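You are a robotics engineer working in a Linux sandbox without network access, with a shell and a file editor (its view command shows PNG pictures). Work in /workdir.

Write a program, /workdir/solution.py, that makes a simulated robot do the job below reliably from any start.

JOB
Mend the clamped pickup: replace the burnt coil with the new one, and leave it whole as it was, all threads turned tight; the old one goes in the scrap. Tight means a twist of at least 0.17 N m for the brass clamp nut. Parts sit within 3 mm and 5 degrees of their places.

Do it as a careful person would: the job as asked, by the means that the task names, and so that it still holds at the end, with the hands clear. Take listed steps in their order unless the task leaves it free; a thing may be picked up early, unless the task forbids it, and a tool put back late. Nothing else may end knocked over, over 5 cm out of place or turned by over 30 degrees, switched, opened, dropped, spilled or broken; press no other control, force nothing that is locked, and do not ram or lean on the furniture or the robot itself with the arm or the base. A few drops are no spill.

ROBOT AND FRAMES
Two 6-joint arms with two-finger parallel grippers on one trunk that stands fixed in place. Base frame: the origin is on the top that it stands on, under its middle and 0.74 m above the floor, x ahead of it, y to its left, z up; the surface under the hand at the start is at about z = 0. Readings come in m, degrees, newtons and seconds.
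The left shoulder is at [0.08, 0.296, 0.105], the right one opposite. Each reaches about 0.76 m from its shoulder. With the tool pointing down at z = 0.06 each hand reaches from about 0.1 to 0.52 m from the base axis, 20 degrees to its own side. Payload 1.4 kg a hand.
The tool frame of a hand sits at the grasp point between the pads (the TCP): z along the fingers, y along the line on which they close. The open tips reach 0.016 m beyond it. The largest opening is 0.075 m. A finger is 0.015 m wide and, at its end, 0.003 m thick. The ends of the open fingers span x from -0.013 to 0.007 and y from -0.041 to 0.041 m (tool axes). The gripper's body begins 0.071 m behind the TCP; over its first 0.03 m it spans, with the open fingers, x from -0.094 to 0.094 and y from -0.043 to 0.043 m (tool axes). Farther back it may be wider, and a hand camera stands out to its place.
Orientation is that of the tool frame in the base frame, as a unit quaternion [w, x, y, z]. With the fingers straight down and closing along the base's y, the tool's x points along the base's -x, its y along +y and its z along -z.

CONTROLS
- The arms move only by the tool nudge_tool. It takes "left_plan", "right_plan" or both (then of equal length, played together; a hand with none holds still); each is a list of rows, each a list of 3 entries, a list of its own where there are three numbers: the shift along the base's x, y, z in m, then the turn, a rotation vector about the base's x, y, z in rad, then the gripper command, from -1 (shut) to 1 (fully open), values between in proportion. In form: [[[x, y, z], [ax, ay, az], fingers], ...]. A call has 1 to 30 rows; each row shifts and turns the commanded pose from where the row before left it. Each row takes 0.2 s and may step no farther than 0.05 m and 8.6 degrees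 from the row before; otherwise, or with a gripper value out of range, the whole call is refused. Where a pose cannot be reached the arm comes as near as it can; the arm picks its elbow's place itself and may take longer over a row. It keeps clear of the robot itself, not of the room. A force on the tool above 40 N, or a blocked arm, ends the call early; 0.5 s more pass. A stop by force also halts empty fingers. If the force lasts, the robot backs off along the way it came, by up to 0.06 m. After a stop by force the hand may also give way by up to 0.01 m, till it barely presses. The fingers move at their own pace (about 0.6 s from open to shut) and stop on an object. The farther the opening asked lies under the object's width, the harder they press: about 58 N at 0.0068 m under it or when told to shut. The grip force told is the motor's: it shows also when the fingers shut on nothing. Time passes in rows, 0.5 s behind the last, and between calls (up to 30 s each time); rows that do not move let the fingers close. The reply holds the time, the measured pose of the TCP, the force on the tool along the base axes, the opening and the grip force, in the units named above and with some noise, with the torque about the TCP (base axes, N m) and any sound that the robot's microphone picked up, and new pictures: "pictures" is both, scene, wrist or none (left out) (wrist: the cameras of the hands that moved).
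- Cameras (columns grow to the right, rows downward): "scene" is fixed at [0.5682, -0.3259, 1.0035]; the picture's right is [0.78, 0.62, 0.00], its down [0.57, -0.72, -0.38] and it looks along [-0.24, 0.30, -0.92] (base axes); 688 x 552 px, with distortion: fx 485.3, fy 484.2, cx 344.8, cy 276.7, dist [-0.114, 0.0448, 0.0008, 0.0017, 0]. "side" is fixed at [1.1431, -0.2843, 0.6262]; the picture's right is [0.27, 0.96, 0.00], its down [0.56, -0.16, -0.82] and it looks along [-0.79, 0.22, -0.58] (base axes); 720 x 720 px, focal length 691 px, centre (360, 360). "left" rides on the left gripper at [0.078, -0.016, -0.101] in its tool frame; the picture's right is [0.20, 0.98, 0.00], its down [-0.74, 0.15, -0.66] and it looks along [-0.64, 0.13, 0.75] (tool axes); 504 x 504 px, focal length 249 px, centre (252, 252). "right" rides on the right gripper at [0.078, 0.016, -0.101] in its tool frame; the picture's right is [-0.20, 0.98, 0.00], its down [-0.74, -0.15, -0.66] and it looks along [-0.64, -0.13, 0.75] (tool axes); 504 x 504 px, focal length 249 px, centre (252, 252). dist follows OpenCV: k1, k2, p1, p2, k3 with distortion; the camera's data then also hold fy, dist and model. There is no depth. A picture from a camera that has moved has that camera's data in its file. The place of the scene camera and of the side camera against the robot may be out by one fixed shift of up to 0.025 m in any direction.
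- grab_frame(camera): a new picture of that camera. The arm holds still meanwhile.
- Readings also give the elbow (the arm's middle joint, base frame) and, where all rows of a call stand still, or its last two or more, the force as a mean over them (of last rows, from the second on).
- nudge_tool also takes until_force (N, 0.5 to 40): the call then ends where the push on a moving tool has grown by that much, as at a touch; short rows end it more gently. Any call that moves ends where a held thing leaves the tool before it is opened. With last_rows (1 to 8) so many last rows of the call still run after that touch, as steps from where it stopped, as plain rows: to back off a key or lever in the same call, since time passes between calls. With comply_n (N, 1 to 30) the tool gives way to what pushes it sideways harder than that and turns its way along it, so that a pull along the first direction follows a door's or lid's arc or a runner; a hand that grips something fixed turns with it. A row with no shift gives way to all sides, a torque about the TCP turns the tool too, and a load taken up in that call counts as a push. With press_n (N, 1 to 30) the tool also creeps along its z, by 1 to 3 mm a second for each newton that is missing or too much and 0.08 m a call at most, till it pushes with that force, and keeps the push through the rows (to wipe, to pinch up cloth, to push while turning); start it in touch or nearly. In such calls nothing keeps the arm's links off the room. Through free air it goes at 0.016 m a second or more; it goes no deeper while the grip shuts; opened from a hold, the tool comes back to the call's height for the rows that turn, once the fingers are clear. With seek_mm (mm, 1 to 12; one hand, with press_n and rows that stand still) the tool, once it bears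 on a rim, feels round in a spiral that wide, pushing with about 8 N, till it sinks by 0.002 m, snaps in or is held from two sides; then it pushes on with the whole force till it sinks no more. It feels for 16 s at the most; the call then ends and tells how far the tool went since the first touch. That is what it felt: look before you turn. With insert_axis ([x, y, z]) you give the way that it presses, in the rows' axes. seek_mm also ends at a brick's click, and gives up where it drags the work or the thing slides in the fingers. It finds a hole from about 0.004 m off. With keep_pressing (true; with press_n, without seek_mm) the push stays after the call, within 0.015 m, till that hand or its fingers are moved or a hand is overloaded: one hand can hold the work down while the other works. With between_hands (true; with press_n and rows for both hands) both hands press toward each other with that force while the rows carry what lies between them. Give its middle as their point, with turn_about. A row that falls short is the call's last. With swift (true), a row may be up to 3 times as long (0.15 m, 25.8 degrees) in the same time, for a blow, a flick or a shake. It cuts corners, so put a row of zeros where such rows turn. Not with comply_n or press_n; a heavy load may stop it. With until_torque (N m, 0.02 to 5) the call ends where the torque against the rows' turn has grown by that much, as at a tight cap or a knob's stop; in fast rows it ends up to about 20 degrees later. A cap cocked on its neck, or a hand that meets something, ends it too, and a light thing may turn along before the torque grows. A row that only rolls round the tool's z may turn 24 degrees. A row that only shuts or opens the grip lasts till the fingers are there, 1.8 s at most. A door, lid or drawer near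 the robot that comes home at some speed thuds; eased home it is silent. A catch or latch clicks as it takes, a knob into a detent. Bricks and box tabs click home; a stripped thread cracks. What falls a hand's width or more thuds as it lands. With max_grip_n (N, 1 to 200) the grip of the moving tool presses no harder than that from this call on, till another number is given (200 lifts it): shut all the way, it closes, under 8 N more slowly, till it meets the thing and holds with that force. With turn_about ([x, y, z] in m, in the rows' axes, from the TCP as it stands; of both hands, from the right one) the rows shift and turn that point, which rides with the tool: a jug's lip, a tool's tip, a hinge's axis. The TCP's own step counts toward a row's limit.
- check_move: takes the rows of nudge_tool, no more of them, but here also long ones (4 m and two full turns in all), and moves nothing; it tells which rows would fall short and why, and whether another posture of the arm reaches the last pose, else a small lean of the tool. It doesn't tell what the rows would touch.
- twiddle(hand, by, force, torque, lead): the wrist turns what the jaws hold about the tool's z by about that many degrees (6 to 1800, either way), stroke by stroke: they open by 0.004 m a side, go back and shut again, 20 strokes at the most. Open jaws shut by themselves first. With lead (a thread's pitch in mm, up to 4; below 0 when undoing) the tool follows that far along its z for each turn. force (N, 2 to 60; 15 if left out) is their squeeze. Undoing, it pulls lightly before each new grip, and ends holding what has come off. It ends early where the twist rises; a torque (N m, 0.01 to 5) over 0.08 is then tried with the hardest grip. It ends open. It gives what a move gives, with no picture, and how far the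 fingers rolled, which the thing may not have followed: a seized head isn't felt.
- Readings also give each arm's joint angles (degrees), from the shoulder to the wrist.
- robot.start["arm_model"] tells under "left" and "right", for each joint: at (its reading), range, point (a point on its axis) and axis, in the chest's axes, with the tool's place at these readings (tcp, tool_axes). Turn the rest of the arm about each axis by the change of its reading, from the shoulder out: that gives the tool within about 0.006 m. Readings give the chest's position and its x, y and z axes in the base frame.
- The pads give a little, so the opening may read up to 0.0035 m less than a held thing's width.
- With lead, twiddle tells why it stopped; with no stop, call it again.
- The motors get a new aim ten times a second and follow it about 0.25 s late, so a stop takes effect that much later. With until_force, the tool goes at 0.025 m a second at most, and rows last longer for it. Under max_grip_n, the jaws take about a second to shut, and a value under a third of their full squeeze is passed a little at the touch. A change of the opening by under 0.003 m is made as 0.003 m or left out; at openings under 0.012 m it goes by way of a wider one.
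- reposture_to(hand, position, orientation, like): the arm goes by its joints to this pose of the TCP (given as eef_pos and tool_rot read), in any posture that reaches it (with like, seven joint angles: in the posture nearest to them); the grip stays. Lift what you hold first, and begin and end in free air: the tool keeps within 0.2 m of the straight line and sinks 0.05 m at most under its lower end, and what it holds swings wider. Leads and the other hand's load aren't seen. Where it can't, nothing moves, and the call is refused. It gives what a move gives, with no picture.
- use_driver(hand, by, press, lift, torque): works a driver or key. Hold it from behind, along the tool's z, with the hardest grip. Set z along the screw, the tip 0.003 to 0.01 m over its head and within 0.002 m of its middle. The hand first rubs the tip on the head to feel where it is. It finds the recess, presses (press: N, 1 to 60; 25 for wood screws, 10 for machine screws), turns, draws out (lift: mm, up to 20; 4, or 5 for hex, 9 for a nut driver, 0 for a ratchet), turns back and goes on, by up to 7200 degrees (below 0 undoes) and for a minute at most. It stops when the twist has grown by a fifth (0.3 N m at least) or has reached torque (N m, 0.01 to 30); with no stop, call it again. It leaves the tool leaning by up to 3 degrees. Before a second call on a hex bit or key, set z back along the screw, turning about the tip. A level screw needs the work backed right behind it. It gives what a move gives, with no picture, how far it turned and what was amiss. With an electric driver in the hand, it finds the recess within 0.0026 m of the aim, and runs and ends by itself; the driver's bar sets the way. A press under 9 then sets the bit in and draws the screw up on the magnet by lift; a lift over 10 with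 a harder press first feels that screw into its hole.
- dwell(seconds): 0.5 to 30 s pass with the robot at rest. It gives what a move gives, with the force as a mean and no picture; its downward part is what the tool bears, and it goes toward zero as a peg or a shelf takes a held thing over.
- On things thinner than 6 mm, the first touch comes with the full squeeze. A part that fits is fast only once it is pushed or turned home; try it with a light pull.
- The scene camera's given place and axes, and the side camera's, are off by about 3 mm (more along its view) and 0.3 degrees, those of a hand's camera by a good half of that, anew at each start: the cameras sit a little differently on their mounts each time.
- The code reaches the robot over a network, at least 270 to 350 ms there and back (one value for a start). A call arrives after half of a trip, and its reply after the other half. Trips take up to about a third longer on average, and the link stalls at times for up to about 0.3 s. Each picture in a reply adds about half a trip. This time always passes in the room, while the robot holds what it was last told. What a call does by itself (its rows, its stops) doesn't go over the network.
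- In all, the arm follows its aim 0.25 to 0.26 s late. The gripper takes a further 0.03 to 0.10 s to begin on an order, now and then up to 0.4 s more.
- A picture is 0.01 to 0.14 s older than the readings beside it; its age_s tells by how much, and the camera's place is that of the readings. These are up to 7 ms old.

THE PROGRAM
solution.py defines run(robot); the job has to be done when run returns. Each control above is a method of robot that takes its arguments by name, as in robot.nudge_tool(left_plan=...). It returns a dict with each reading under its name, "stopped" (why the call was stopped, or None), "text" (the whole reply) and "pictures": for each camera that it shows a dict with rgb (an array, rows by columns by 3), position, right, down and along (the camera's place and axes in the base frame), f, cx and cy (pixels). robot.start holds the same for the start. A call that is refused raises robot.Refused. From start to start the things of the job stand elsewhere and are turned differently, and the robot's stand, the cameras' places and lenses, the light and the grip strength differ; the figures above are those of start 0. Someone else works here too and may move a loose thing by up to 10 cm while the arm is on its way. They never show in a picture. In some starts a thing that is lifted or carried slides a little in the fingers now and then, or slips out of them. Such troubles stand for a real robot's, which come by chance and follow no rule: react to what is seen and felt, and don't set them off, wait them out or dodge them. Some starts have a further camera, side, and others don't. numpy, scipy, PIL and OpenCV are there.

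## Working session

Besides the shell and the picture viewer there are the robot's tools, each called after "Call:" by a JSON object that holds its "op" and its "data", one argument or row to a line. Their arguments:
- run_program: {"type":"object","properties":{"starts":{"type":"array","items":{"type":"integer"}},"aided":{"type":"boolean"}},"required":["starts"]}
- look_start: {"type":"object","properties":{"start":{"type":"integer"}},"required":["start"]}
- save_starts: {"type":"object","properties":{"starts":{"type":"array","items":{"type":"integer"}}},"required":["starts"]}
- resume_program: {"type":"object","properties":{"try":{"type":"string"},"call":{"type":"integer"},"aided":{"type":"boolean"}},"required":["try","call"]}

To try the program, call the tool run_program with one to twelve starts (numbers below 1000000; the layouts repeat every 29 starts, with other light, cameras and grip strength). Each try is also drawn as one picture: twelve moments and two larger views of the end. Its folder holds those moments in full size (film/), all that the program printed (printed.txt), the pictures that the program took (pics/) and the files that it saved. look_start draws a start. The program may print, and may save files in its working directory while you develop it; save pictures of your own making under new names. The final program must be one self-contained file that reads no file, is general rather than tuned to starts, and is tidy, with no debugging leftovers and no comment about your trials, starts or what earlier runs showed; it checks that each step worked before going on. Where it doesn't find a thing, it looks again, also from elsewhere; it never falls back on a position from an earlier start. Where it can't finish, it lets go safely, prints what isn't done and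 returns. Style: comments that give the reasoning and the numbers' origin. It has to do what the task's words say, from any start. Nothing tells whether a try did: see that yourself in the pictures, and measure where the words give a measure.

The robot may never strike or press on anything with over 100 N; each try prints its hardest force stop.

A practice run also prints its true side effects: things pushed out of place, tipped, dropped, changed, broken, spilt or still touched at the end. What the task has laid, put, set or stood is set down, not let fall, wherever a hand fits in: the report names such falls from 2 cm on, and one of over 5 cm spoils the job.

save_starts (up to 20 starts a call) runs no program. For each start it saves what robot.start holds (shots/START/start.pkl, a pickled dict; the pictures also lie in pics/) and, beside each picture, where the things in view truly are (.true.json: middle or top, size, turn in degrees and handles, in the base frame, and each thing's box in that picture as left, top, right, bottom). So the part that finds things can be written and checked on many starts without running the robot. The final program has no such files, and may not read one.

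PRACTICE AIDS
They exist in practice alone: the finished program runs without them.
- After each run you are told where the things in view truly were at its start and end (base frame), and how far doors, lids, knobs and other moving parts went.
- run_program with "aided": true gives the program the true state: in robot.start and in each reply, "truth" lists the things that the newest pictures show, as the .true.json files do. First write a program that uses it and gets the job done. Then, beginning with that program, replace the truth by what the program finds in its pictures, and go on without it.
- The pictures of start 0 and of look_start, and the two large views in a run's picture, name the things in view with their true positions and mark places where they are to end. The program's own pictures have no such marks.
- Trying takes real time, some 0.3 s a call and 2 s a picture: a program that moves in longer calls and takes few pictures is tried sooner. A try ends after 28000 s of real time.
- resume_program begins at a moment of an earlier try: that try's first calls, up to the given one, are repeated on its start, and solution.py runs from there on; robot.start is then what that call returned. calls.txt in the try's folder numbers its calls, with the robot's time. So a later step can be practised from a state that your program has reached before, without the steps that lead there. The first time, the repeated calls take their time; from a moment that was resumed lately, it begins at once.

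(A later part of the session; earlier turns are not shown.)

```bash
cd /workdir && sed -n 520,730p src/f_job.py
```

```text
        self.see_held(arm, arm.look())
        self.touch_down(arm, place @ lie @ inv(arm.grasp))
        self.let_go(arm, 0.07 if thing.sideways else 0.04)
        if thing.sideways:
            thing.lie(thing.shapes[0])
            thing.pose, thing.astray = place, True
        elif not self.see(arm, arm.look(), thing, near=True):
            thing.pose = None

    def turn_over(self, arm):
        """Right the held, overturned cover by two quarter turns, standing it on its end in between.

        Close over the bench, the gripper's body allows a slant of 40 degrees.
        """
        cover, yaw = arm.held, 180 * (arm.grasp[0, 0] > 0)
        flat, tall = cover.height / 2, cover.length / 2
        turns = [((flat, -40), (tall, 50)), ((tall, -50), (flat, 40))]
        self.park(arm, arm, [grip_pose(height, yaw, pitch) for turn in turns for height, pitch in turn])
        if cover.pose is None:
            raise Mishap("the cover is not where it was put")
        place, pitch = levelled(cover.pose), 0

        def swing(height, start, end):
            if arm.move(*(place @ grip_pose(height, yaw, angle) for angle in np.linspace(start, end, 13))):
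                raise Mishap("the hand was stopped while turning the cover")

        self.lose(cover)  # however this ends, it has to be looked at afresh
        for (start, first), (end, last) in turns:
            swing(tall, pitch, first)
            arm.settle(place @ grip_pose(start, yaw, first), 0.001)
            if abs(arm.shut(GRIP) - cover.width) > 0.004:
                raise Mishap("the fingers missed the cover")
            swing(tall + 0.015, first, last)
            arm.settle(place @ grip_pose(end + 0.008, yaw, last), 0.001)
            self.touch_down(arm, place @ grip_pose(end, yaw, last))
            arm.open(cover.width + PLAY)
            pitch = last
        arm.move(lifted(arm.pose, 0.05))
        cover.lie(COVER)
        cover.pose = place

    def gets_at(self, arm, thing):
        if self.best_grip(arm, thing, check=False) is None:
            return False
        self.make_way(arm)
        return self.best_grip(arm, thing) is not None

    def fetch(self, arm, thing):
        """Get a loose thing upright into an upright hand. One that lies far off or the wrong way up takes several grips."""
        for _ in range(6):
            thing.leads += 1
            if thing.pose is None:
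                self.find(thing)
            # The other arm helps where the thing lies close to its base, or nearer to it and cannot be taken upright.
            grip = self.best_grip(arm, thing, check=False)
            roomy = norm(thing.pose[:2, 3] - self.other(arm).pivots[0, :2]) > ELBOW_ROOM + 0.05
            first = arm if roomy and grip is not None and is_square(grip) else self.nearer_arm(thing)
            helper = next((one for one in (first, self.other(first)) if self.gets_at(one, thing)), None)
            if helper is None:
                break
            self.take(helper, thing)
            if helper is arm and thing.upright and is_square(thing.grip):
                return
            if helper is arm and thing.shape is OVERTURNED_COVER:
                self.turn_over(arm)
            else:
                self.park(helper, arm)
        thing.pose = None
        raise Mishap(f"the {thing.name} is out of reach")

    # ------------------------------------------------------------ the jig

    def overlook(self, roll=0):
        """A picture of the whole jig from the working hand, with the wrist rolled about so far."""
        self.make_way(self.arm)
        goals = [self.jig.pose @ grip_pose(0.11, yaw) for yaw in range(0, 360, 30)]
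        index = self.choose(self.arm, goals, abs(self.arm.solve(goals)[0][:, 5] - roll) / 30)
        if index is None:
            raise Mishap("the jig is out of reach")
        self.arm.travel(goals[index], TRAVEL)
        return self.arm.look()

    def survey(self):
        """Find the jig, and learn the nearer arm's errors from pictures of it in the poses it will work in."""
        if self.surveyed:
            return
        if self.jig.pose is None:
            self.find(self.jig)
        from_afar = self.jig.pose
        arm = self.arm = self.nearer_arm(self.jig)
        arm.calibrated = False
        for near in (False, True):
            view = self.overlook()
            if not self.see(arm, view, self.jig, near):
                self.jig.pose = None
                raise Mishap("the jig is not where it seemed to be")
            sightings = [(arm.read_pose, arm.angles, inv(arm.pose) @ self.jig.pose)]
            self.jig.pose = arm.calibrate(sightings)
        pictures = [(view, sightings[0])]
        for nut in self.nuts:
            low, high = self.roll_range(nut)
            for yaw in (low, (low + high) / 2, high):
                arm.travel(self.over_nut(nut, yaw, 0.022), 0.09)
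                view = arm.look()
                if self.see(arm, view, self.jig, near=False):
                    sightings.append((arm.read_pose, arm.angles, inv(arm.pose) @ self.jig.pose))
                    pictures.append((view, sightings[-1]))
                    self.jig.pose = arm.calibrate(sightings)
        if len(sightings) < 3:
            raise Mishap("the jig shows too poorly")
        self.surveyed = arm.calibrated = True
        for view, (read_pose, angles, _) in pictures:
            view.pose = arm.corrected(read_pose, angles, arm.offsets) @ arm.mount
        self.bench_views = [view for view, _ in pictures]
        self.relocate(self.jig, self.jig.pose)
        shift = self.jig.pose[:3, 3] - from_afar[:3, 3]
        if norm(shift) < 0.035:
            self.scene_shift += shift

    def over_nut(self, nut, yaw, rise):
        """The tool's pose for holding a nut that is `rise` over its seat."""
        return frame(moved(self.jig.pose, nut.seat[:3, 3])) @ lifted(nut_grip(nut, yaw), rise)

    def free_headings(self, nut, place):
        """The widest run of tool headings over a nut that the arm's joints, base and mast allow."""
        arm = self.arm
        away = (place - arm.pivots[0]) * [1, 1, 0]
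        yaws = np.degrees(np.arctan2(away[1], away[0])) + steps(110, 10)
        nearer = frame(-0.005 * (away / norm(away) + UP))  # the command may have to lead the hand by so much
        goals = np.array([nearer @ self.over_nut(nut, yaw, 0) for yaw in yaws])
        good = arm.solve(goals, 10)[1]
        if good.any() and not arm.is_clear(*goals[good]):
            blocked = [reached and not arm.is_clear(goal) for goal, reached in zip(goals, good)]
            good &= np.convolve(blocked, np.ones(3), "same") == 0  # stay a step off where it is blocked
        runs = [run for run in np.split(np.arange(len(yaws)), np.flatnonzero(np.diff(good)) + 1) if good[run[0]]]
        return yaws[max(runs, key=len, default=[])]

    def roll_range(self, nut):
        """The first and last heading of a stroke. Close to the arm's base, a hand that leans outward rolls farther."""
        place = moved(self.jig.pose, nut.seat[:3, 3])
        if nut not in self.roll_ranges or norm(place - self.roll_ranges[nut][0]) > 0.004:
            runs = {}
            for nut.slant in (0, 10, 15, 20):
                runs[nut.slant] = self.free_headings(nut, place)
                if len(runs[nut.slant]) > 8:
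                    break
            nut.slant, yaws = max(runs.items(), key=lambda entry: len(entry[1]))
            self.note("say", "roll", {slant: len(run) for slant, run in runs.items()})
            if len(yaws) < 3:
                raise Mishap("there is no room to turn a nut")
            self.roll_ranges[nut] = place, yaws[0], yaws[-1]
        return self.roll_ranges[nut][1:]

    def rise_of(self, nut):
        return self.fitted[nut][2, 3] - nut.seat[2, 3]

    def sweep(self, nut, start, end, lead=0.0, step=8.0, **options):
        """Roll about the nut's axis, following its thread if `lead` is given; returns whether it was cut short."""
        yaws = np.linspace(start, end, 2 + int(abs(end - start) / step))
        rise = self.rise_of(nut)
        return self.arm.move(*(self.over_nut(nut, yaw, rise + lead * (yaw - start) / 360) for yaw in yaws[1:]), **options)

    def straddle(self, nut, end):
        """Bring the open fingers down beside a nut at one end of the roll range, which is returned."""
        arm = self.arm
        self.make_way(arm)
        arm.opening = nut.width + PLAY
        for _ in range(4):
            before, yaws = self.jig.pose, self.roll_range(nut)
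            arm.travel(self.over_nut(nut, yaws[end], 0.025), 0.09)
            self.see_fitted(arm.look(), nut)
            if abs(moved(self.jig.pose, nut.seat[:3, 3]) - moved(before, nut.seat[:3, 3])).max() < 0.008:
                arm.settle(self.over_nut(nut, yaws[end], self.rise_of(nut)), 0.002)
                return yaws
        raise Mishap("the jig does not hold still in the pictures")

    def grip_nut(self, nut, yaw, force):
        self.arm.settle(self.over_nut(nut, yaw, self.rise_of(nut)), 0.001)
        if abs(self.arm.shut(force) - 0.023) > 0.003:  # 22.3 mm over its flats, 24 mm over its corners
            raise Mishap("the fingers missed the nut")

    def unscrew(self, nut):
        """Turn a nut left till it is free, and hold it.

        The turns are counted, with one to spare. Pictures give its rise only to within about
        2 mm, but they tell if the fingers have been slipping.
        """
        turns, free = self.turns, THREAD_LENGTH / PITCH
        turns[nut] = min(turns[nut], free - 0.5)
        low, high = self.straddle(nut, 0)
        for _ in range(100):
            self.see_fitted(self.arm.look(), nut)
            turns[nut] = min(turns[nut], self.rise_of(nut) / PITCH + 4)
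            self.grip_nut(nut, low, GRIP if turns[nut] > 1 else FULL_GRIP)
            if turns[nut] >= free + 1:
                self.arm.held, self.arm.grasp = nut, inv(nut_grip(nut))
                return
            if self.sweep(nut, low, high, PITCH * (turns[nut] < free - 0.5), bound=True):
                raise Mishap("the nut does not turn")
            turns[nut] += (high - low) / 360
            self.arm.open(nut.width + PLAY)
            if self.sweep(nut, high, low):
                raise Mishap("the hand was stopped over the nut")
        raise Mishap("the nut does not come off")

    def run_down(self, nut):
        """Turn a nut right till it is about a turn short of the bar; pressed at one end alone, the bar would tip."""
        turns, jams = self.turns, 0
        low, high = self.straddle(nut, 1)
        for _ in range(100):
            self.see_fitted(self.arm.look(), nut)
```

Call:
{"op": "run_program", "data": {
  "starts": [250,251,252,253,254,255,256,257,258,259],
  "aided": false
}}

```text
start 250: the program ran to its end; ended at 1591 s after 774 calls; force stops 0; side effects: none; picture: runs/062_start250/film.png
truly, at the start (base frame, m): potting jig middle [0.252, 0.267, 0.033], turned -117.0 degrees; magnet plate middle [0.252, 0.267, 0.028], turned -117.0 degrees; new coil middle [0.232, 0.02, 0.013], turned -146.0 degrees; cream pickup cover middle [0.252, 0.267, 0.034], turned -117.0 degrees; blue clamp bar middle [0.252, 0.267, 0.048], turned -117.0 degrees; brass clamp nut middle [0.28, 0.323, 0.059], turned -117.0 degrees; brass clamp nut middle [0.225, 0.212, 0.059], turned -117.0 degrees; scrap top [0.433, -0.372, 0.004], turned -76.0 degrees; scrap tray middle [0.433, -0.372, 0.013], turned -76.0 degrees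; coil board middle [0.298, -0.125, 0.005], turned -92.0 degrees; blue cloth middle [0.366, 0.543, 0.019], its own corners [[0.316, 0.53, 0.001], [0.378, 0.455, 0.001], [0.385, 0.476, 0.063], [0.406, 0.681, 0.001]], 24% lying open; pickup leaflet middle [0.626, 0.034, 0.133], turned -91.0 degrees; grey t-shirt middle [0.115, 0.556, 0.041], its own corners (two of the hem, then the upper outer ends) [[-0.021, 0.6, 0.002], [0.115, 0.574, 0.001], [0.029, 0.479, 0.003], [0.045, 0.635, 0.001]], the middle of its top edge [0.254, 0.547, 0.009], 13% lying open
truly, at the end (base frame, m): potting jig middle [0.251, 0.268, 0.033], turned -117.0 degrees; magnet plate middle [0.251, 0.268, 0.028], turned -117.0 degrees; cream pickup cover middle [0.25, 0.268, 0.034], turned -117.0 degrees; blue clamp bar middle [0.252, 0.266, 0.047], turned -117.0 degrees; brass clamp nut middle [0.279, 0.323, 0.058], turned -114.0 degrees; brass clamp nut middle [0.223, 0.212, 0.058], turned -83.0 degrees; burnt coil middle [0.433, -0.371, 0.011], turned 111.0 degrees; scrap top [0.433, -0.372, 0.004], turned -76.0 degrees; scrap tray middle [0.433, -0.372, 0.013], turned -76.0 degrees; coil board middle [0.298, -0.125, 0.005], turned -92.0 degrees; blue cloth middle [0.366, 0.543, 0.019], its own corners [[0.316, 0.53, 0.001], [0.378, 0.455, 0.001], [0.385, 0.476, 0.063], [0.406, 0.681, 0.001]], 24% lying open; pickup leaflet middle [0.626, 0.034, 0.133], turned -91.0 degrees; grey t-shirt middle [0.115, 0.556, 0.041], its own corners (two of the hem, then the upper outer ends) [[-0.021, 0.6, 0.002], [0.115, 0.574, 0.001], [0.029, 0.479, 0.003], [0.045, 0.635, 0.001]], the middle of its top edge [0.254, 0.547, 0.009], 13% lying open
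The pickup is mended, and the burnt coil is in the scrap.

start 251: the program ran to its end; ended at 1631 s after 816 calls; force stops 0; side effects: none; picture: runs/062_start251/film.png
truly, at the start (base frame, m): potting jig middle [0.218, 0.157, 0.033], turned -72.0 degrees; magnet plate middle [0.218, 0.157, 0.028], turned -72.0 degrees; new coil middle [0.217, 0.029, 0.007], turned -160.0 degrees; cream pickup cover middle [0.218, 0.157, 0.034], turned -72.0 degrees; blue clamp bar middle [0.218, 0.157, 0.048], turned -72.0 degrees; brass clamp nut middle [0.199, 0.216, 0.059], turned -72.0 degrees; brass clamp nut middle [0.237, 0.098, 0.059], turned -72.0 degrees; scrap top [0.337, -0.378, 0.004], turned -111.0 degrees; scrap tray middle [0.337, -0.378, 0.013], turned -111.0 degrees; coil board middle [0.292, -0.133, 0.005], turned -91.0 degrees; blue cloth middle [0.366, 0.543, 0.019], its own corners [[0.316, 0.53, 0.001], [0.378, 0.455, 0.001], [0.385, 0.476, 0.063], [0.406, 0.681, 0.001]], 24% lying open; pickup leaflet middle [0.62, 0.051, 0.133], turned -78.0 degrees; grey t-shirt middle [0.115, 0.556, 0.041], its own corners (two of the hem, then the upper outer ends) [[-0.021, 0.6, 0.002], [0.115, 0.574, 0.001], [0.029, 0.479, 0.003], [0.045, 0.635, 0.001]], the middle of its top edge [0.254, 0.547, 0.009], 13% lying open
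truly, at the end (base frame, m): potting jig middle [0.22, 0.158, 0.033], turned -76.0 degrees; magnet plate middle [0.221, 0.158, 0.028], turned -76.0 degrees; cream pickup cover middle [0.22, 0.159, 0.034], turned -77.0 degrees; blue clamp bar middle [0.221, 0.159, 0.047], turned -77.0 degrees; brass clamp nut middle [0.206, 0.218, 0.058], turned 12.0 degrees; brass clamp nut middle [0.235, 0.098, 0.058], turned -11.0 degrees; burnt coil middle [0.339, -0.381, 0.011], turned 58.0 degrees; scrap top [0.339, -0.38, 0.004], turned -111.0 degrees; scrap tray middle [0.339, -0.38, 0.013], turned -111.0 degrees; coil board middle [0.291, -0.133, 0.005], turned -91.0 degrees; blue cloth middle [0.366, 0.543, 0.019], its own corners [[0.316, 0.53, 0.001], [0.378, 0.455, 0.001], [0.385, 0.476, 0.063], [0.406, 0.681, 0.001]], 24% lying open; pickup leaflet middle [0.62, 0.051, 0.133], turned -78.0 degrees; grey t-shirt middle [0.115, 0.556, 0.041], its own corners (two of the hem, then the upper outer ends) [[-0.021, 0.6, 0.002], [0.115, 0.574, 0.001], [0.029, 0.479, 0.003], [0.045, 0.635, 0.001]], the middle of its top edge [0.254, 0.547, 0.009], 13% lying open
The pickup is mended, and the burnt coil is in the scrap.

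start 252: the program ran to its end; ended at 1868 s after 1074 calls; force stops 0; side effects: none; picture: runs/062_start252/film.png
truly, at the start (base frame, m): potting jig middle [0.175, 0.21, 0.033], turned -84.0 degrees; magnet plate middle [0.175, 0.21, 0.028], turned -84.0 degrees; new coil middle [0.277, 0.145, 0.007], turned 4.0 degrees; cream pickup cover middle [0.175, 0.21, 0.034], turned -84.0 degrees; blue clamp bar middle [0.175, 0.21, 0.048], turned -84.0 degrees; brass clamp nut middle [0.169, 0.272, 0.059], turned -84.0 degrees; brass clamp nut middle [0.181, 0.149, 0.059], turned -84.0 degrees; scrap top [0.376, -0.296, 0.004], turned -90.0 degrees; scrap tray middle [0.376, -0.296, 0.013], turned -90.0 degrees; pickup leaflet middle [0.626, 0.151, 0.133], turned -97.0 degrees; coil board middle [0.302, -0.042, 0.005], turned -93.0 degrees; blue cloth middle [0.366, 0.643, 0.019], its own corners [[0.316, 0.63, 0.001], [0.378, 0.555, 0.001], [0.385, 0.576, 0.063], [0.406, 0.781, 0.001]], 24% lying open
truly, at the end (base frame, m): potting jig middle [0.184, 0.215, 0.033], turned -92.0 degrees; magnet plate middle [0.185, 0.214, 0.028], turned -91.0 degrees; cream pickup cover middle [0.185, 0.214, 0.034], turned -92.0 degrees; blue clamp bar middle [0.185, 0.215, 0.047], turned -92.0 degrees; brass clamp nut middle [0.186, 0.276, 0.058], turned 171.0 degrees; brass clamp nut middle [0.182, 0.153, 0.058], turned -8.0 degrees; burnt coil middle [0.38, -0.296, 0.011], turned -104.0 degrees; scrap top [0.376, -0.296, 0.004], turned -90.0 degrees; scrap tray middle [0.376, -0.296, 0.013], turned -90.0 degrees; pickup leaflet middle [0.626, 0.151, 0.133], turned -97.0 degrees; coil board middle [0.303, -0.042, 0.005], turned -93.0 degrees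; blue cloth middle [0.366, 0.643, 0.019], its own corners [[0.316, 0.63, 0.001], [0.378, 0.555, 0.001], [0.385, 0.576, 0.063], [0.406, 0.781, 0.001]], 24% lying open
The pickup is mended, and the burnt coil is in the scrap.

start 253: the program ran to its end; ended at 1677 s after 801 calls; force stops 0; side effects: none; picture: runs/062_start253/film.png
truly, at the start (base frame, m): potting jig middle [0.191, 0.217, 0.033], turned -99.0 degrees; magnet plate middle [0.191, 0.217, 0.028], turned -99.0 degrees; new coil middle [0.241, 0.033, 0.016], turned -35.0 degrees; cream pickup cover middle [0.191, 0.217, 0.034], turned -99.0 degrees; blue clamp bar middle [0.191, 0.217, 0.048], turned -99.0 degrees; brass clamp nut middle [0.201, 0.279, 0.059], turned -99.0 degrees; brass clamp nut middle [0.182, 0.156, 0.059], turned -99.0 degrees; scrap top [0.388, -0.295, 0.004], turned -81.0 degrees; scrap tray middle [0.388, -0.295, 0.013], turned -81.0 degrees; pickup leaflet middle [0.663, 0.171, 0.133], turned -91.0 degrees; coil board middle [0.297, -0.045, 0.005], turned -82.0 degrees; blue cloth middle [0.366, 0.643, 0.019], its own corners [[0.316, 0.63, 0.001], [0.378, 0.555, 0.001], [0.385, 0.576, 0.063], [0.406, 0.781, 0.001]], 24% lying open
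truly, at the end (base frame, m): potting jig middle [0.19, 0.218, 0.033], turned -98.0 degrees; magnet plate middle [0.191, 0.218, 0.028], turned -98.0 degrees; cream pickup cover middle [0.192, 0.219, 0.034], turned -98.0 degrees; blue clamp bar middle [0.192, 0.219, 0.047], turned -98.0 degrees; brass clamp nut middle [0.199, 0.279, 0.058], turned -88.0 degrees; brass clamp nut middle [0.182, 0.157, 0.058], turned -78.0 degrees; burnt coil middle [0.385, -0.296, 0.011], turned -75.0 degrees; scrap top [0.388, -0.295, 0.004], turned -81.0 degrees; scrap tray middle [0.388, -0.295, 0.013], turned -81.0 degrees; pickup leaflet middle [0.663, 0.171, 0.133], turned -91.0 degrees; coil board middle [0.297, -0.045, 0.005], turned -82.0 degrees; blue cloth middle [0.366, 0.643, 0.019], its own corners [[0.316, 0.63, 0.001], [0.378, 0.555, 0.001], [0.385, 0.576, 0.063], [0.406, 0.781, 0.001]], 24% lying open
The pickup is mended, and the burnt coil is in the scrap.

start 254: the program ran to its end; ended at 1700 s after 871 calls; force stops 0; side effects: none; picture: runs/062_start254/film.png
truly, at the start (base frame, m): potting jig middle [0.24, 0.192, 0.033], turned -98.0 degrees; magnet plate middle [0.24, 0.192, 0.028], turned -98.0 degrees; new coil middle [0.273, -0.172, 0.016], turned -157.0 degrees; cream pickup cover middle [0.24, 0.192, 0.034], turned -98.0 degrees; blue clamp bar middle [0.24, 0.192, 0.048], turned -98.0 degrees; brass clamp nut middle [0.248, 0.253, 0.059], turned -98.0 degrees; brass clamp nut middle [0.231, 0.13, 0.059], turned -98.0 degrees; scrap top [0.327, -0.393, 0.004], turned -88.0 degrees; scrap tray middle [0.327, -0.393, 0.013], turned -88.0 degrees; coil board middle [0.287, -0.081, 0.005], turned -92.0 degrees;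 blue cloth middle [0.366, 0.543, 0.019], its own corners [[0.316, 0.53, 0.001], [0.378, 0.455, 0.001], [0.385, 0.476, 0.063], [0.406, 0.681, 0.001]], 24% lying open; pickup leaflet middle [0.614, 0.011, 0.133], turned -76.0 degrees; grey t-shirt middle [0.115, 0.556, 0.041], its own corners (two of the hem, then the upper outer ends) [[-0.021, 0.6, 0.002], [0.115, 0.574, 0.001], [0.029, 0.479, 0.003], [0.045, 0.635, 0.001]], the middle of its top edge [0.254, 0.547, 0.009], 13% lying open
truly, at the end (base frame, m): potting jig middle [0.242, 0.193, 0.033], turned -98.0 degrees; magnet plate middle [0.242, 0.193, 0.028], turned -97.0 degrees; cream pickup cover middle [0.242, 0.194, 0.034], turned -97.0 degrees; blue clamp bar middle [0.243, 0.193, 0.047], turned -98.0 degrees; brass clamp nut middle [0.25, 0.254, 0.058], turned -60.0 degrees; brass clamp nut middle [0.234, 0.131, 0.058], turned -23.0 degrees; burnt coil middle [0.328, -0.391, 0.011], turned 103.0 degrees; scrap top [0.327, -0.393, 0.004], turned -88.0 degrees; scrap tray middle [0.327, -0.393, 0.013], turned -88.0 degrees; blue cloth middle [0.366, 0.543, 0.019], its own corners [[0.316, 0.53, 0.001], [0.378, 0.455, 0.001], [0.385, 0.476, 0.063], [0.406, 0.681, 0.001]], 24% lying open; coil board middle [0.287, -0.081, 0.005], turned -92.0 degrees; pickup leaflet middle [0.614, 0.011, 0.133], turned -76.0 degrees; grey t-shirt middle [0.115, 0.556, 0.041], its own corners (two of the hem, then the upper outer ends) [[-0.021, 0.6, 0.002], [0.115, 0.574, 0.001], [0.029, 0.479, 0.003], [0.045, 0.635, 0.001]], the middle of its top edge [0.254, 0.547, 0.009], 13% lying open
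The pickup is mended, and the burnt coil is in the scrap.

start 255: the program ran to its end; ended at 2001 s after 1145 calls; force stops 0; side effects: none; picture: runs/062_start255/film.png
truly, at the start (base frame, m): potting jig middle [0.175, 0.207, 0.033], turned -84.0 degrees; magnet plate middle [0.175, 0.207, 0.028], turned -84.0 degrees; new coil middle [0.122, 0.008, 0.016], turned 136.0 degrees; cream pickup cover middle [0.175, 0.207, 0.034], turned -84.0 degrees; blue clamp bar middle [0.175, 0.207, 0.048], turned -84.0 degrees; brass clamp nut middle [0.168, 0.269, 0.059], turned -84.0 degrees; brass clamp nut middle [0.182, 0.145, 0.059], turned -84.0 degrees; scrap top [0.275, -0.295, 0.004], turned -89.0 degrees; scrap tray middle [0.275, -0.295, 0.013], turned -89.0 degrees; pickup leaflet middle [0.526, 0.096, 0.133], turned -80.0 degrees; coil board middle [0.193, -0.032, 0.005], turned -87.0 degrees; blue cloth middle [0.266, 0.643, 0.019], its own corners [[0.216, 0.63, 0.001], [0.278, 0.555, 0.001], [0.285, 0.576, 0.063], [0.306, 0.781, 0.001]], 24% lying open
truly, at the end (base frame, m): potting jig middle [0.185, 0.212, 0.033], turned -92.0 degrees; magnet plate middle [0.186, 0.213, 0.028], turned -92.0 degrees; new coil middle [0.187, 0.213, 0.031], turned 88.0 degrees; cream pickup cover middle [0.188, 0.214, 0.034], turned -92.0 degrees; blue clamp bar middle [0.186, 0.213, 0.047], turned -92.0 degrees; brass clamp nut middle [0.188, 0.274, 0.058], turned 110.0 degrees; brass clamp nut middle [0.183, 0.15, 0.058], turned -37.0 degrees; burnt coil middle [0.267, -0.296, 0.011], turned 106.0 degrees; scrap top [0.27, -0.296, 0.004], turned -89.0 degrees; scrap tray middle [0.27, -0.296, 0.013], turned -89.0 degrees; pickup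 leaflet middle [0.526, 0.096, 0.133], turned -80.0 degrees; coil board middle [0.193, -0.032, 0.005], turned -87.0 degrees; blue cloth middle [0.266, 0.643, 0.019], its own corners [[0.216, 0.63, 0.001], [0.278, 0.555, 0.001], [0.285, 0.576, 0.063], [0.306, 0.781, 0.001]], 24% lying open
The pickup is mended, and the burnt coil is in the scrap.

start 256: the program ran to its end; ended at 1735 s after 849 calls; force stops 0; side effects: none; picture: runs/062_start256/film.png
truly, at the start (base frame, m): potting jig middle [0.176, 0.144, 0.033], turned -7.0 degrees; magnet plate middle [0.176, 0.144, 0.028], turned -7.0 degrees; new coil middle [0.233, -0.167, 0.016], turned -96.0 degrees; cream pickup cover middle [0.176, 0.144, 0.034], turned -7.0 degrees; blue clamp bar middle [0.176, 0.144, 0.048], turned -7.0 degrees; brass clamp nut middle [0.114, 0.151, 0.059], turned -7.0 degrees; brass clamp nut middle [0.237, 0.136, 0.059], turned -7.0 degrees; scrap top [0.37, -0.342, 0.004], turned -106.0 degrees; scrap tray middle [0.37, -0.342, 0.013], turned -106.0 degrees; blue cloth middle [0.366, 0.543, 0.019], its own corners [[0.316, 0.53, 0.001], [0.378, 0.455, 0.001], [0.385, 0.476, 0.063], [0.406, 0.681, 0.001]], 24% lying open; coil board middle [0.297, -0.076, 0.005], turned -84.0 degrees; pickup leaflet middle [0.623, 0.065, 0.133], turned -81.0 degrees; grey t-shirt middle [0.115, 0.556, 0.041], its own corners (two of the hem, then the upper outer ends) [[-0.021, 0.6, 0.002], [0.115, 0.574, 0.001], [0.029, 0.479, 0.003], [0.045, 0.635, 0.001]], the middle of its top edge [0.254, 0.547, 0.009], 13% lying open
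truly, at the end (base frame, m): potting jig middle [0.176, 0.145, 0.033], turned -7.0 degrees; magnet plate middle [0.175, 0.144, 0.028], turned -7.0 degrees; cream pickup cover middle [0.173, 0.143, 0.034], turned -7.0 degrees; blue clamp bar middle [0.175, 0.144, 0.047], turned -7.0 degrees; brass clamp nut middle [0.114, 0.152, 0.058], turned -28.0 degrees; brass clamp nut middle [0.237, 0.137, 0.058], turned -6.0 degrees; burnt coil middle [0.365, -0.342, 0.011], turned 63.0 degrees; scrap top [0.365, -0.341, 0.004], turned -106.0 degrees; scrap tray middle [0.365, -0.341, 0.013], turned -106.0 degrees; blue cloth middle [0.366, 0.543, 0.019], its own corners [[0.316, 0.53, 0.001], [0.378, 0.455, 0.001], [0.385, 0.476, 0.063], [0.406, 0.681, 0.001]], 24% lying open; coil board middle [0.297, -0.076, 0.005], turned -84.0 degrees; pickup leaflet middle [0.623, 0.065, 0.133], turned -81.0 degrees; grey t-shirt middle [0.115, 0.556, 0.041], its own corners (two of the hem, then the upper outer ends) [[-0.021, 0.6, 0.002], [0.115, 0.574, 0.001], [0.029, 0.479, 0.003], [0.045, 0.635, 0.001]], the middle of its top edge [0.254, 0.547, 0.009], 13% lying open
The pickup is mended, and the burnt coil is in the scrap.

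start 257: the program ran to its end; ended at 1761 s after 920 calls; force stops 0; side effects: none; picture: runs/062_start257/film.png
truly, at the start (base frame, m): potting jig middle [0.238, 0.297, 0.033], turned -124.0 degrees; magnet plate middle [0.238, 0.297, 0.028], turned -124.0 degrees; new coil middle [0.271, -0.211, 0.016], turned 102.0 degrees; cream pickup cover middle [0.238, 0.297, 0.034], turned -124.0 degrees; blue clamp bar middle [0.238, 0.297, 0.048], turned -124.0 degrees; brass clamp nut middle [0.272, 0.348, 0.059], turned -124.0 degrees; brass clamp nut middle [0.203, 0.245, 0.059], turned -124.0 degrees; scrap top [0.354, -0.369, 0.004], turned -55.0 degrees; scrap tray middle [0.354, -0.369, 0.013], turned -55.0 degrees; coil board middle [0.305, -0.11, 0.005], turned -96.0 degrees; blue cloth middle [0.366, 0.543, 0.019], its own corners [[0.316, 0.53, 0.001], [0.378, 0.455, 0.001], [0.385, 0.476, 0.063], [0.406, 0.681, 0.001]], 24% lying open; pickup leaflet middle [0.607, 0.009, 0.133], turned -94.0 degrees; grey t-shirt middle [0.115, 0.556, 0.041], its own corners (two of the hem, then the upper outer ends) [[-0.021, 0.6, 0.002], [0.115, 0.574, 0.001], [0.029, 0.479, 0.003], [0.045, 0.635, 0.001]], the middle of its top edge [0.254, 0.547, 0.009], 13% lying open
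truly, at the end (base frame, m): potting jig middle [0.237, 0.296, 0.033], turned -123.0 degrees; magnet plate middle [0.238, 0.296, 0.028], turned -123.0 degrees; cream pickup cover middle [0.238, 0.294, 0.034], turned -123.0 degrees; blue clamp bar middle [0.237, 0.295, 0.047], turned -123.0 degrees; brass clamp nut middle [0.271, 0.348, 0.058], turned -85.0 degrees; brass clamp nut middle [0.203, 0.244, 0.058], turned -45.0 degrees; burnt coil middle [0.355, -0.369, 0.011], turned 133.0 degrees; scrap top [0.354, -0.369, 0.004], turned -55.0 degrees; scrap tray middle [0.354, -0.369, 0.013], turned -55.0 degrees; coil board middle [0.305, -0.11, 0.005], turned -96.0 degrees; blue cloth middle [0.366, 0.543, 0.019], its own corners [[0.316, 0.53, 0.001], [0.378, 0.455, 0.001], [0.385, 0.476, 0.063], [0.406, 0.681, 0.001]], 24% lying open; pickup leaflet middle [0.607, 0.009, 0.133], turned -94.0 degrees; grey t-shirt middle [0.115, 0.556, 0.041], its own corners (two of the hem, then the upper outer ends) [[-0.021, 0.6, 0.002], [0.115, 0.574, 0.001], [0.029, 0.479, 0.003], [0.045, 0.635, 0.001]], the middle of its top edge [0.254, 0.547, 0.009], 13% lying open
The pickup is mended, and the burnt coil is in the scrap.

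start 258: the program ran to its end; ended at 1695 s after 824 calls; force stops 0; side effects: none; picture: runs/062_start258/film.png
truly, at the start (base frame, m): potting jig middle [0.265, 0.247, 0.033], turned -92.0 degrees; magnet plate middle [0.265, 0.247, 0.028], turned -92.0 degrees; new coil middle [0.22, 0.059, 0.016], turned 38.0 degrees; cream pickup cover middle [0.265, 0.247, 0.034], turned -92.0 degrees; blue clamp bar middle [0.265, 0.247, 0.048], turned -92.0 degrees; brass clamp nut middle [0.267, 0.309, 0.059], turned -92.0 degrees; brass clamp nut middle [0.263, 0.185, 0.059], turned -92.0 degrees; scrap top [0.415, -0.265, 0.004], turned -89.0 degrees; scrap tray middle [0.415, -0.265, 0.013], turned -89.0 degrees; pickup leaflet middle [0.616, 0.124, 0.133], turned -83.0 degrees; coil board middle [0.303, -0.021, 0.005], turned -79.0 degrees; blue cloth middle [0.366, 0.643, 0.019], its own corners [[0.316, 0.63, 0.001], [0.378, 0.555, 0.001], [0.385, 0.576, 0.063], [0.406, 0.781, 0.001]], 24% lying open
truly, at the end (base frame, m): potting jig middle [0.265, 0.248, 0.033], turned -91.0 degrees; magnet plate middle [0.266, 0.248, 0.028], turned -91.0 degrees; new coil middle [0.266, 0.248, 0.031], turned 89.0 degrees; cream pickup cover middle [0.266, 0.248, 0.034], turned -91.0 degrees; blue clamp bar middle [0.266, 0.247, 0.047], turned -91.0 degrees; brass clamp nut middle [0.266, 0.31, 0.058], turned -48.0 degrees; brass clamp nut middle [0.264, 0.186, 0.058], turned -77.0 degrees; burnt coil middle [0.413, -0.266, 0.011], turned -99.0 degrees; scrap top [0.415, -0.265, 0.004], turned -89.0 degrees; scrap tray middle [0.415, -0.265, 0.013], turned -89.0 degrees; pickup leaflet middle [0.616, 0.124, 0.133], turned -83.0 degrees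; coil board middle [0.303, -0.021, 0.005], turned -79.0 degrees; blue cloth middle [0.366, 0.643, 0.019], its own corners [[0.316, 0.63, 0.001], [0.378, 0.555, 0.001], [0.385, 0.576, 0.063], [0.406, 0.781, 0.001]], 24% lying open
Trying again: the new coil slipped out of the fingers.
The pickup is mended, and the burnt coil is in the scrap.

start 259: the program ran to its end; ended at 1620 s after 779 calls; force stops 0; side effects: none; picture: runs/062_start259/film.png
truly, at the start (base frame, m): potting jig middle [0.259, 0.257, 0.033], turned -107.0 degrees; magnet plate middle [0.259, 0.257, 0.028], turned -107.0 degrees; new coil middle [0.296, 0.05, 0.016], turned 19.0 degrees; cream pickup cover middle [0.259, 0.257, 0.034], turned -107.0 degrees; blue clamp bar middle [0.259, 0.257, 0.048], turned -107.0 degrees; brass clamp nut middle [0.278, 0.316, 0.059], turned -107.0 degrees; brass clamp nut middle [0.241, 0.198, 0.059], turned -107.0 degrees; scrap top [0.387, -0.296, 0.004], turned -82.0 degrees; scrap tray middle [0.387, -0.296, 0.013], turned -82.0 degrees; pickup leaflet middle [0.632, 0.122, 0.133], turned -86.0 degrees; coil board middle [0.295, -0.057, 0.005], turned -95.0 degrees; blue cloth middle [0.366, 0.643, 0.019], its own corners [[0.316, 0.63, 0.001], [0.378, 0.555, 0.001], [0.385, 0.576, 0.063], [0.406, 0.781, 0.001]], 24% lying open
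truly, at the end (base frame, m): potting jig middle [0.258, 0.258, 0.033], turned -108.0 degrees; magnet plate middle [0.258, 0.258, 0.028], turned -108.0 degrees; cream pickup cover middle [0.259, 0.258, 0.034], turned -108.0 degrees; blue clamp bar middle [0.259, 0.258, 0.047], turned -108.0 degrees; brass clamp nut middle [0.277, 0.317, 0.058], turned -97.0 degrees; brass clamp nut middle [0.239, 0.199, 0.058], turned -54.0 degrees; burnt coil middle [0.38, -0.297, 0.011], turned 107.0 degrees; scrap top [0.387, -0.296, 0.004], turned -82.0 degrees; scrap tray middle [0.387, -0.296, 0.013], turned -82.0 degrees; pickup leaflet middle [0.632, 0.122, 0.133], turned -86.0 degrees; coil board middle [0.295, -0.057, 0.005], turned -95.0 degrees; blue cloth middle [0.366, 0.643, 0.019], its own corners [[0.316, 0.63, 0.001], [0.378, 0.555, 0.001], [0.385, 0.576, 0.063], [0.406, 0.781, 0.001]], 24% lying open
The pickup is mended, and the burnt coil is in the scrap.
```

View /workdir/runs/062_start258/film.png

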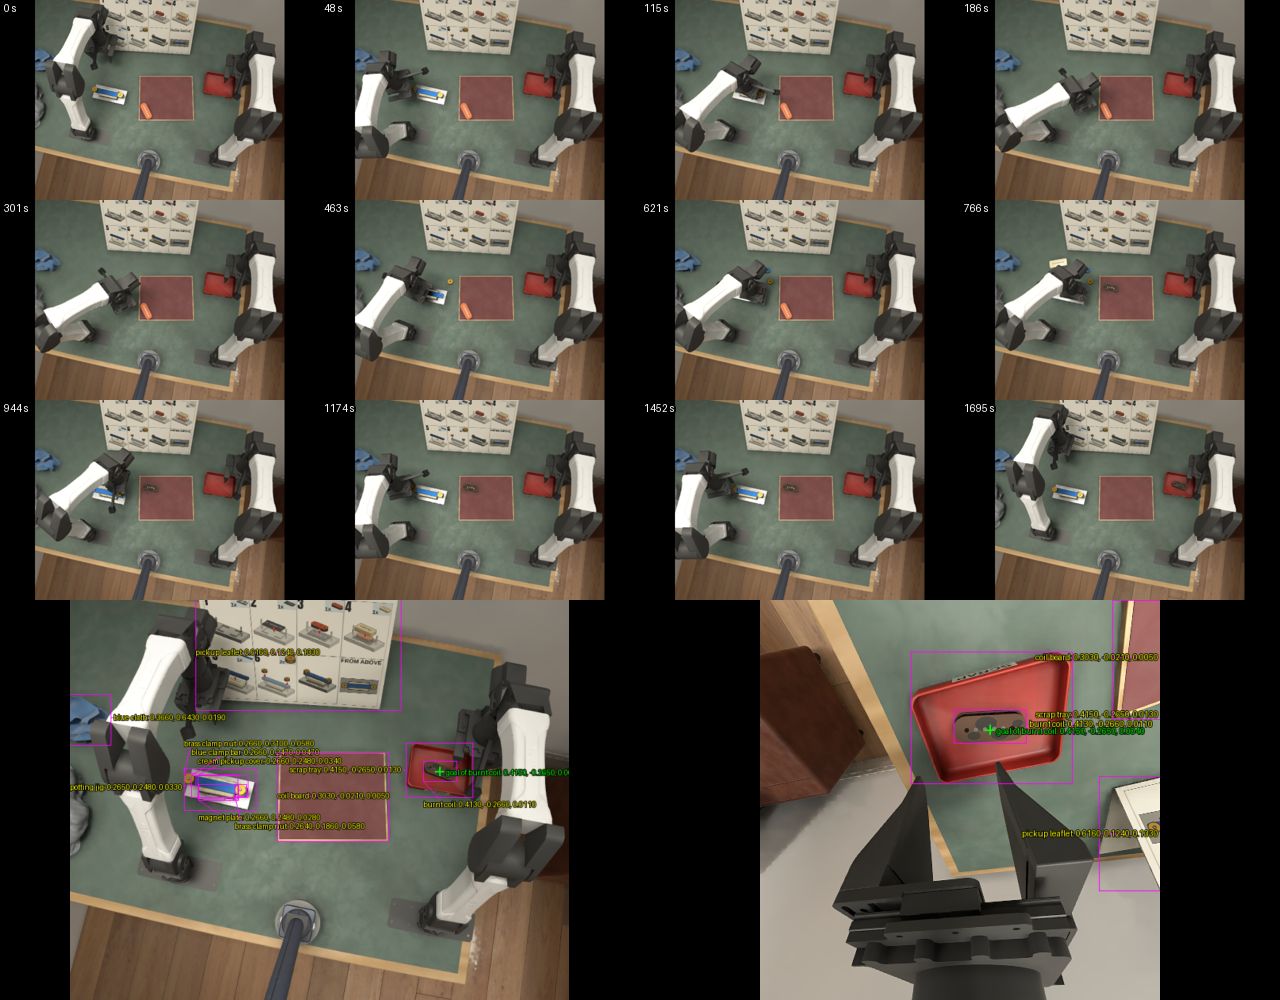

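View /workdir/runs/062_start255/film.png

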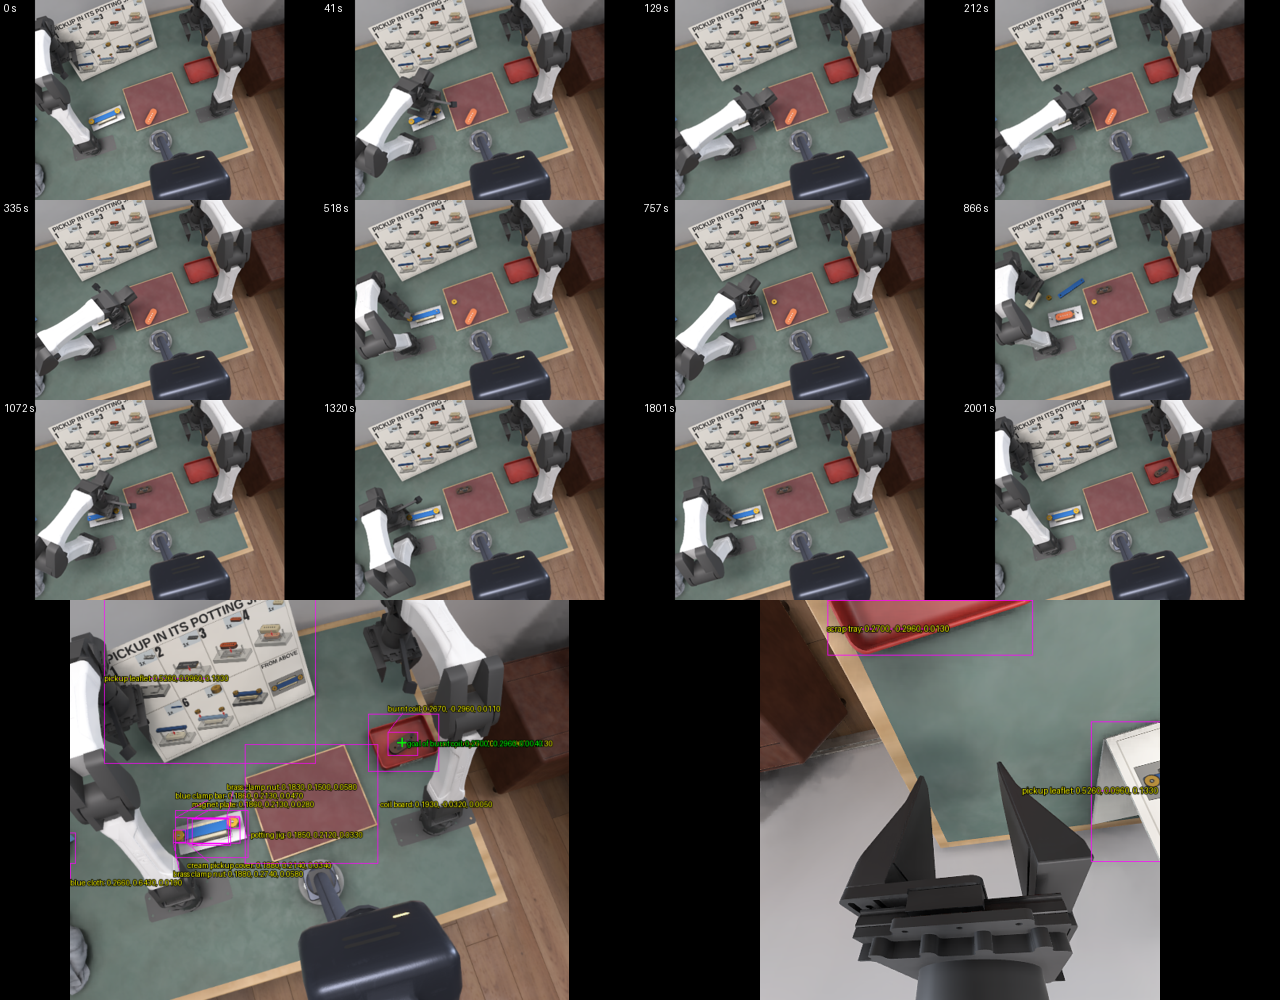

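```bash
cd /workdir && cp solution.py sol_062.py && ls runs/062_start258 && head -c 1500 runs/062_start258/calls.txt && echo ... && tail -n 5 runs/062_start258/calls.txt | cut -c1-300
```

```text
calls.txt
film
film.png
pics
printed.txt
solution.py
1 0.2 s grab_frame
2 2.1 s check_move
3 5.0 s nudge_tool
4 7.0 s nudge_tool
5 7.3 s grab_frame
6 8.2 s check_move
7 9.6 s nudge_tool
8 9.9 s grab_frame
9 10.7 s check_move
10 17.6 s nudge_tool
11 19.2 s nudge_tool
12 19.5 s grab_frame
13 24.1 s nudge_tool
14 24.4 s grab_frame
15 29.2 s nudge_tool
16 29.6 s grab_frame
17 30.5 s check_move
18 37.4 s nudge_tool
19 38.4 s nudge_tool
20 38.7 s grab_frame
21 43.5 s nudge_tool
22 43.8 s grab_frame
23 48.5 s nudge_tool
24 48.9 s grab_frame
25 56.6 s nudge_tool
26 63.0 s nudge_tool
27 63.4 s grab_frame
28 65.2 s nudge_tool
29 65.5 s grab_frame
30 67.0 s nudge_tool
31 68.3 s nudge_tool
32 69.9 s nudge_tool
33 76.5 s nudge_tool
34 78.0 s nudge_tool
35 84.8 s nudge_tool
36 85.1 s grab_frame
37 86.7 s nudge_tool
38 88.8 s nudge_tool
39 95.5 s nudge_tool
40 96.9 s nudge_tool
41 103.5 s nudge_tool
42 104.0 s grab_frame
43 105.6 s nudge_tool
44 108.1 s nudge_tool
45 114.8 s nudge_tool
46 116.2 s nudge_tool
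47 122.8 s nudge_tool
48 123.2 s grab_frame
49 124.7 s nudge_tool
50 126.8 s nudge_tool
51 133.4 s nudge_tool
52 134.9 s nudge_tool
53 141.5 s nudge_tool
54 141.8 s grab_frame
55 143.4 s nudge_tool
56 144.6 s nudge_tool
57 145.9 s nudge_tool
58 147.1 s nudge_tool
59 149.8 s nudge_tool
60 156.5 s nudge_tool
61 157.9 s nudge_tool
62 164.5 s nudge_tool
63 164.8 s grab_frame
64 166.4 s nudge_tool
65 169.2 s nudge_tool
66 175.8 s nudge_tool
67 177.2 s nudge_tool
68 183.9 s nudge_tool
69 184.2 s grab_frame
70 185.8 s nudge_tool
71 188.4 s nudge_...
820 1686.1 s nudge_tool
821 1686.5 s grab_frame
822 1688.3 s nudge_tool
823 1692.4 s nudge_tool
824 1695.2 s nudge_tool
```

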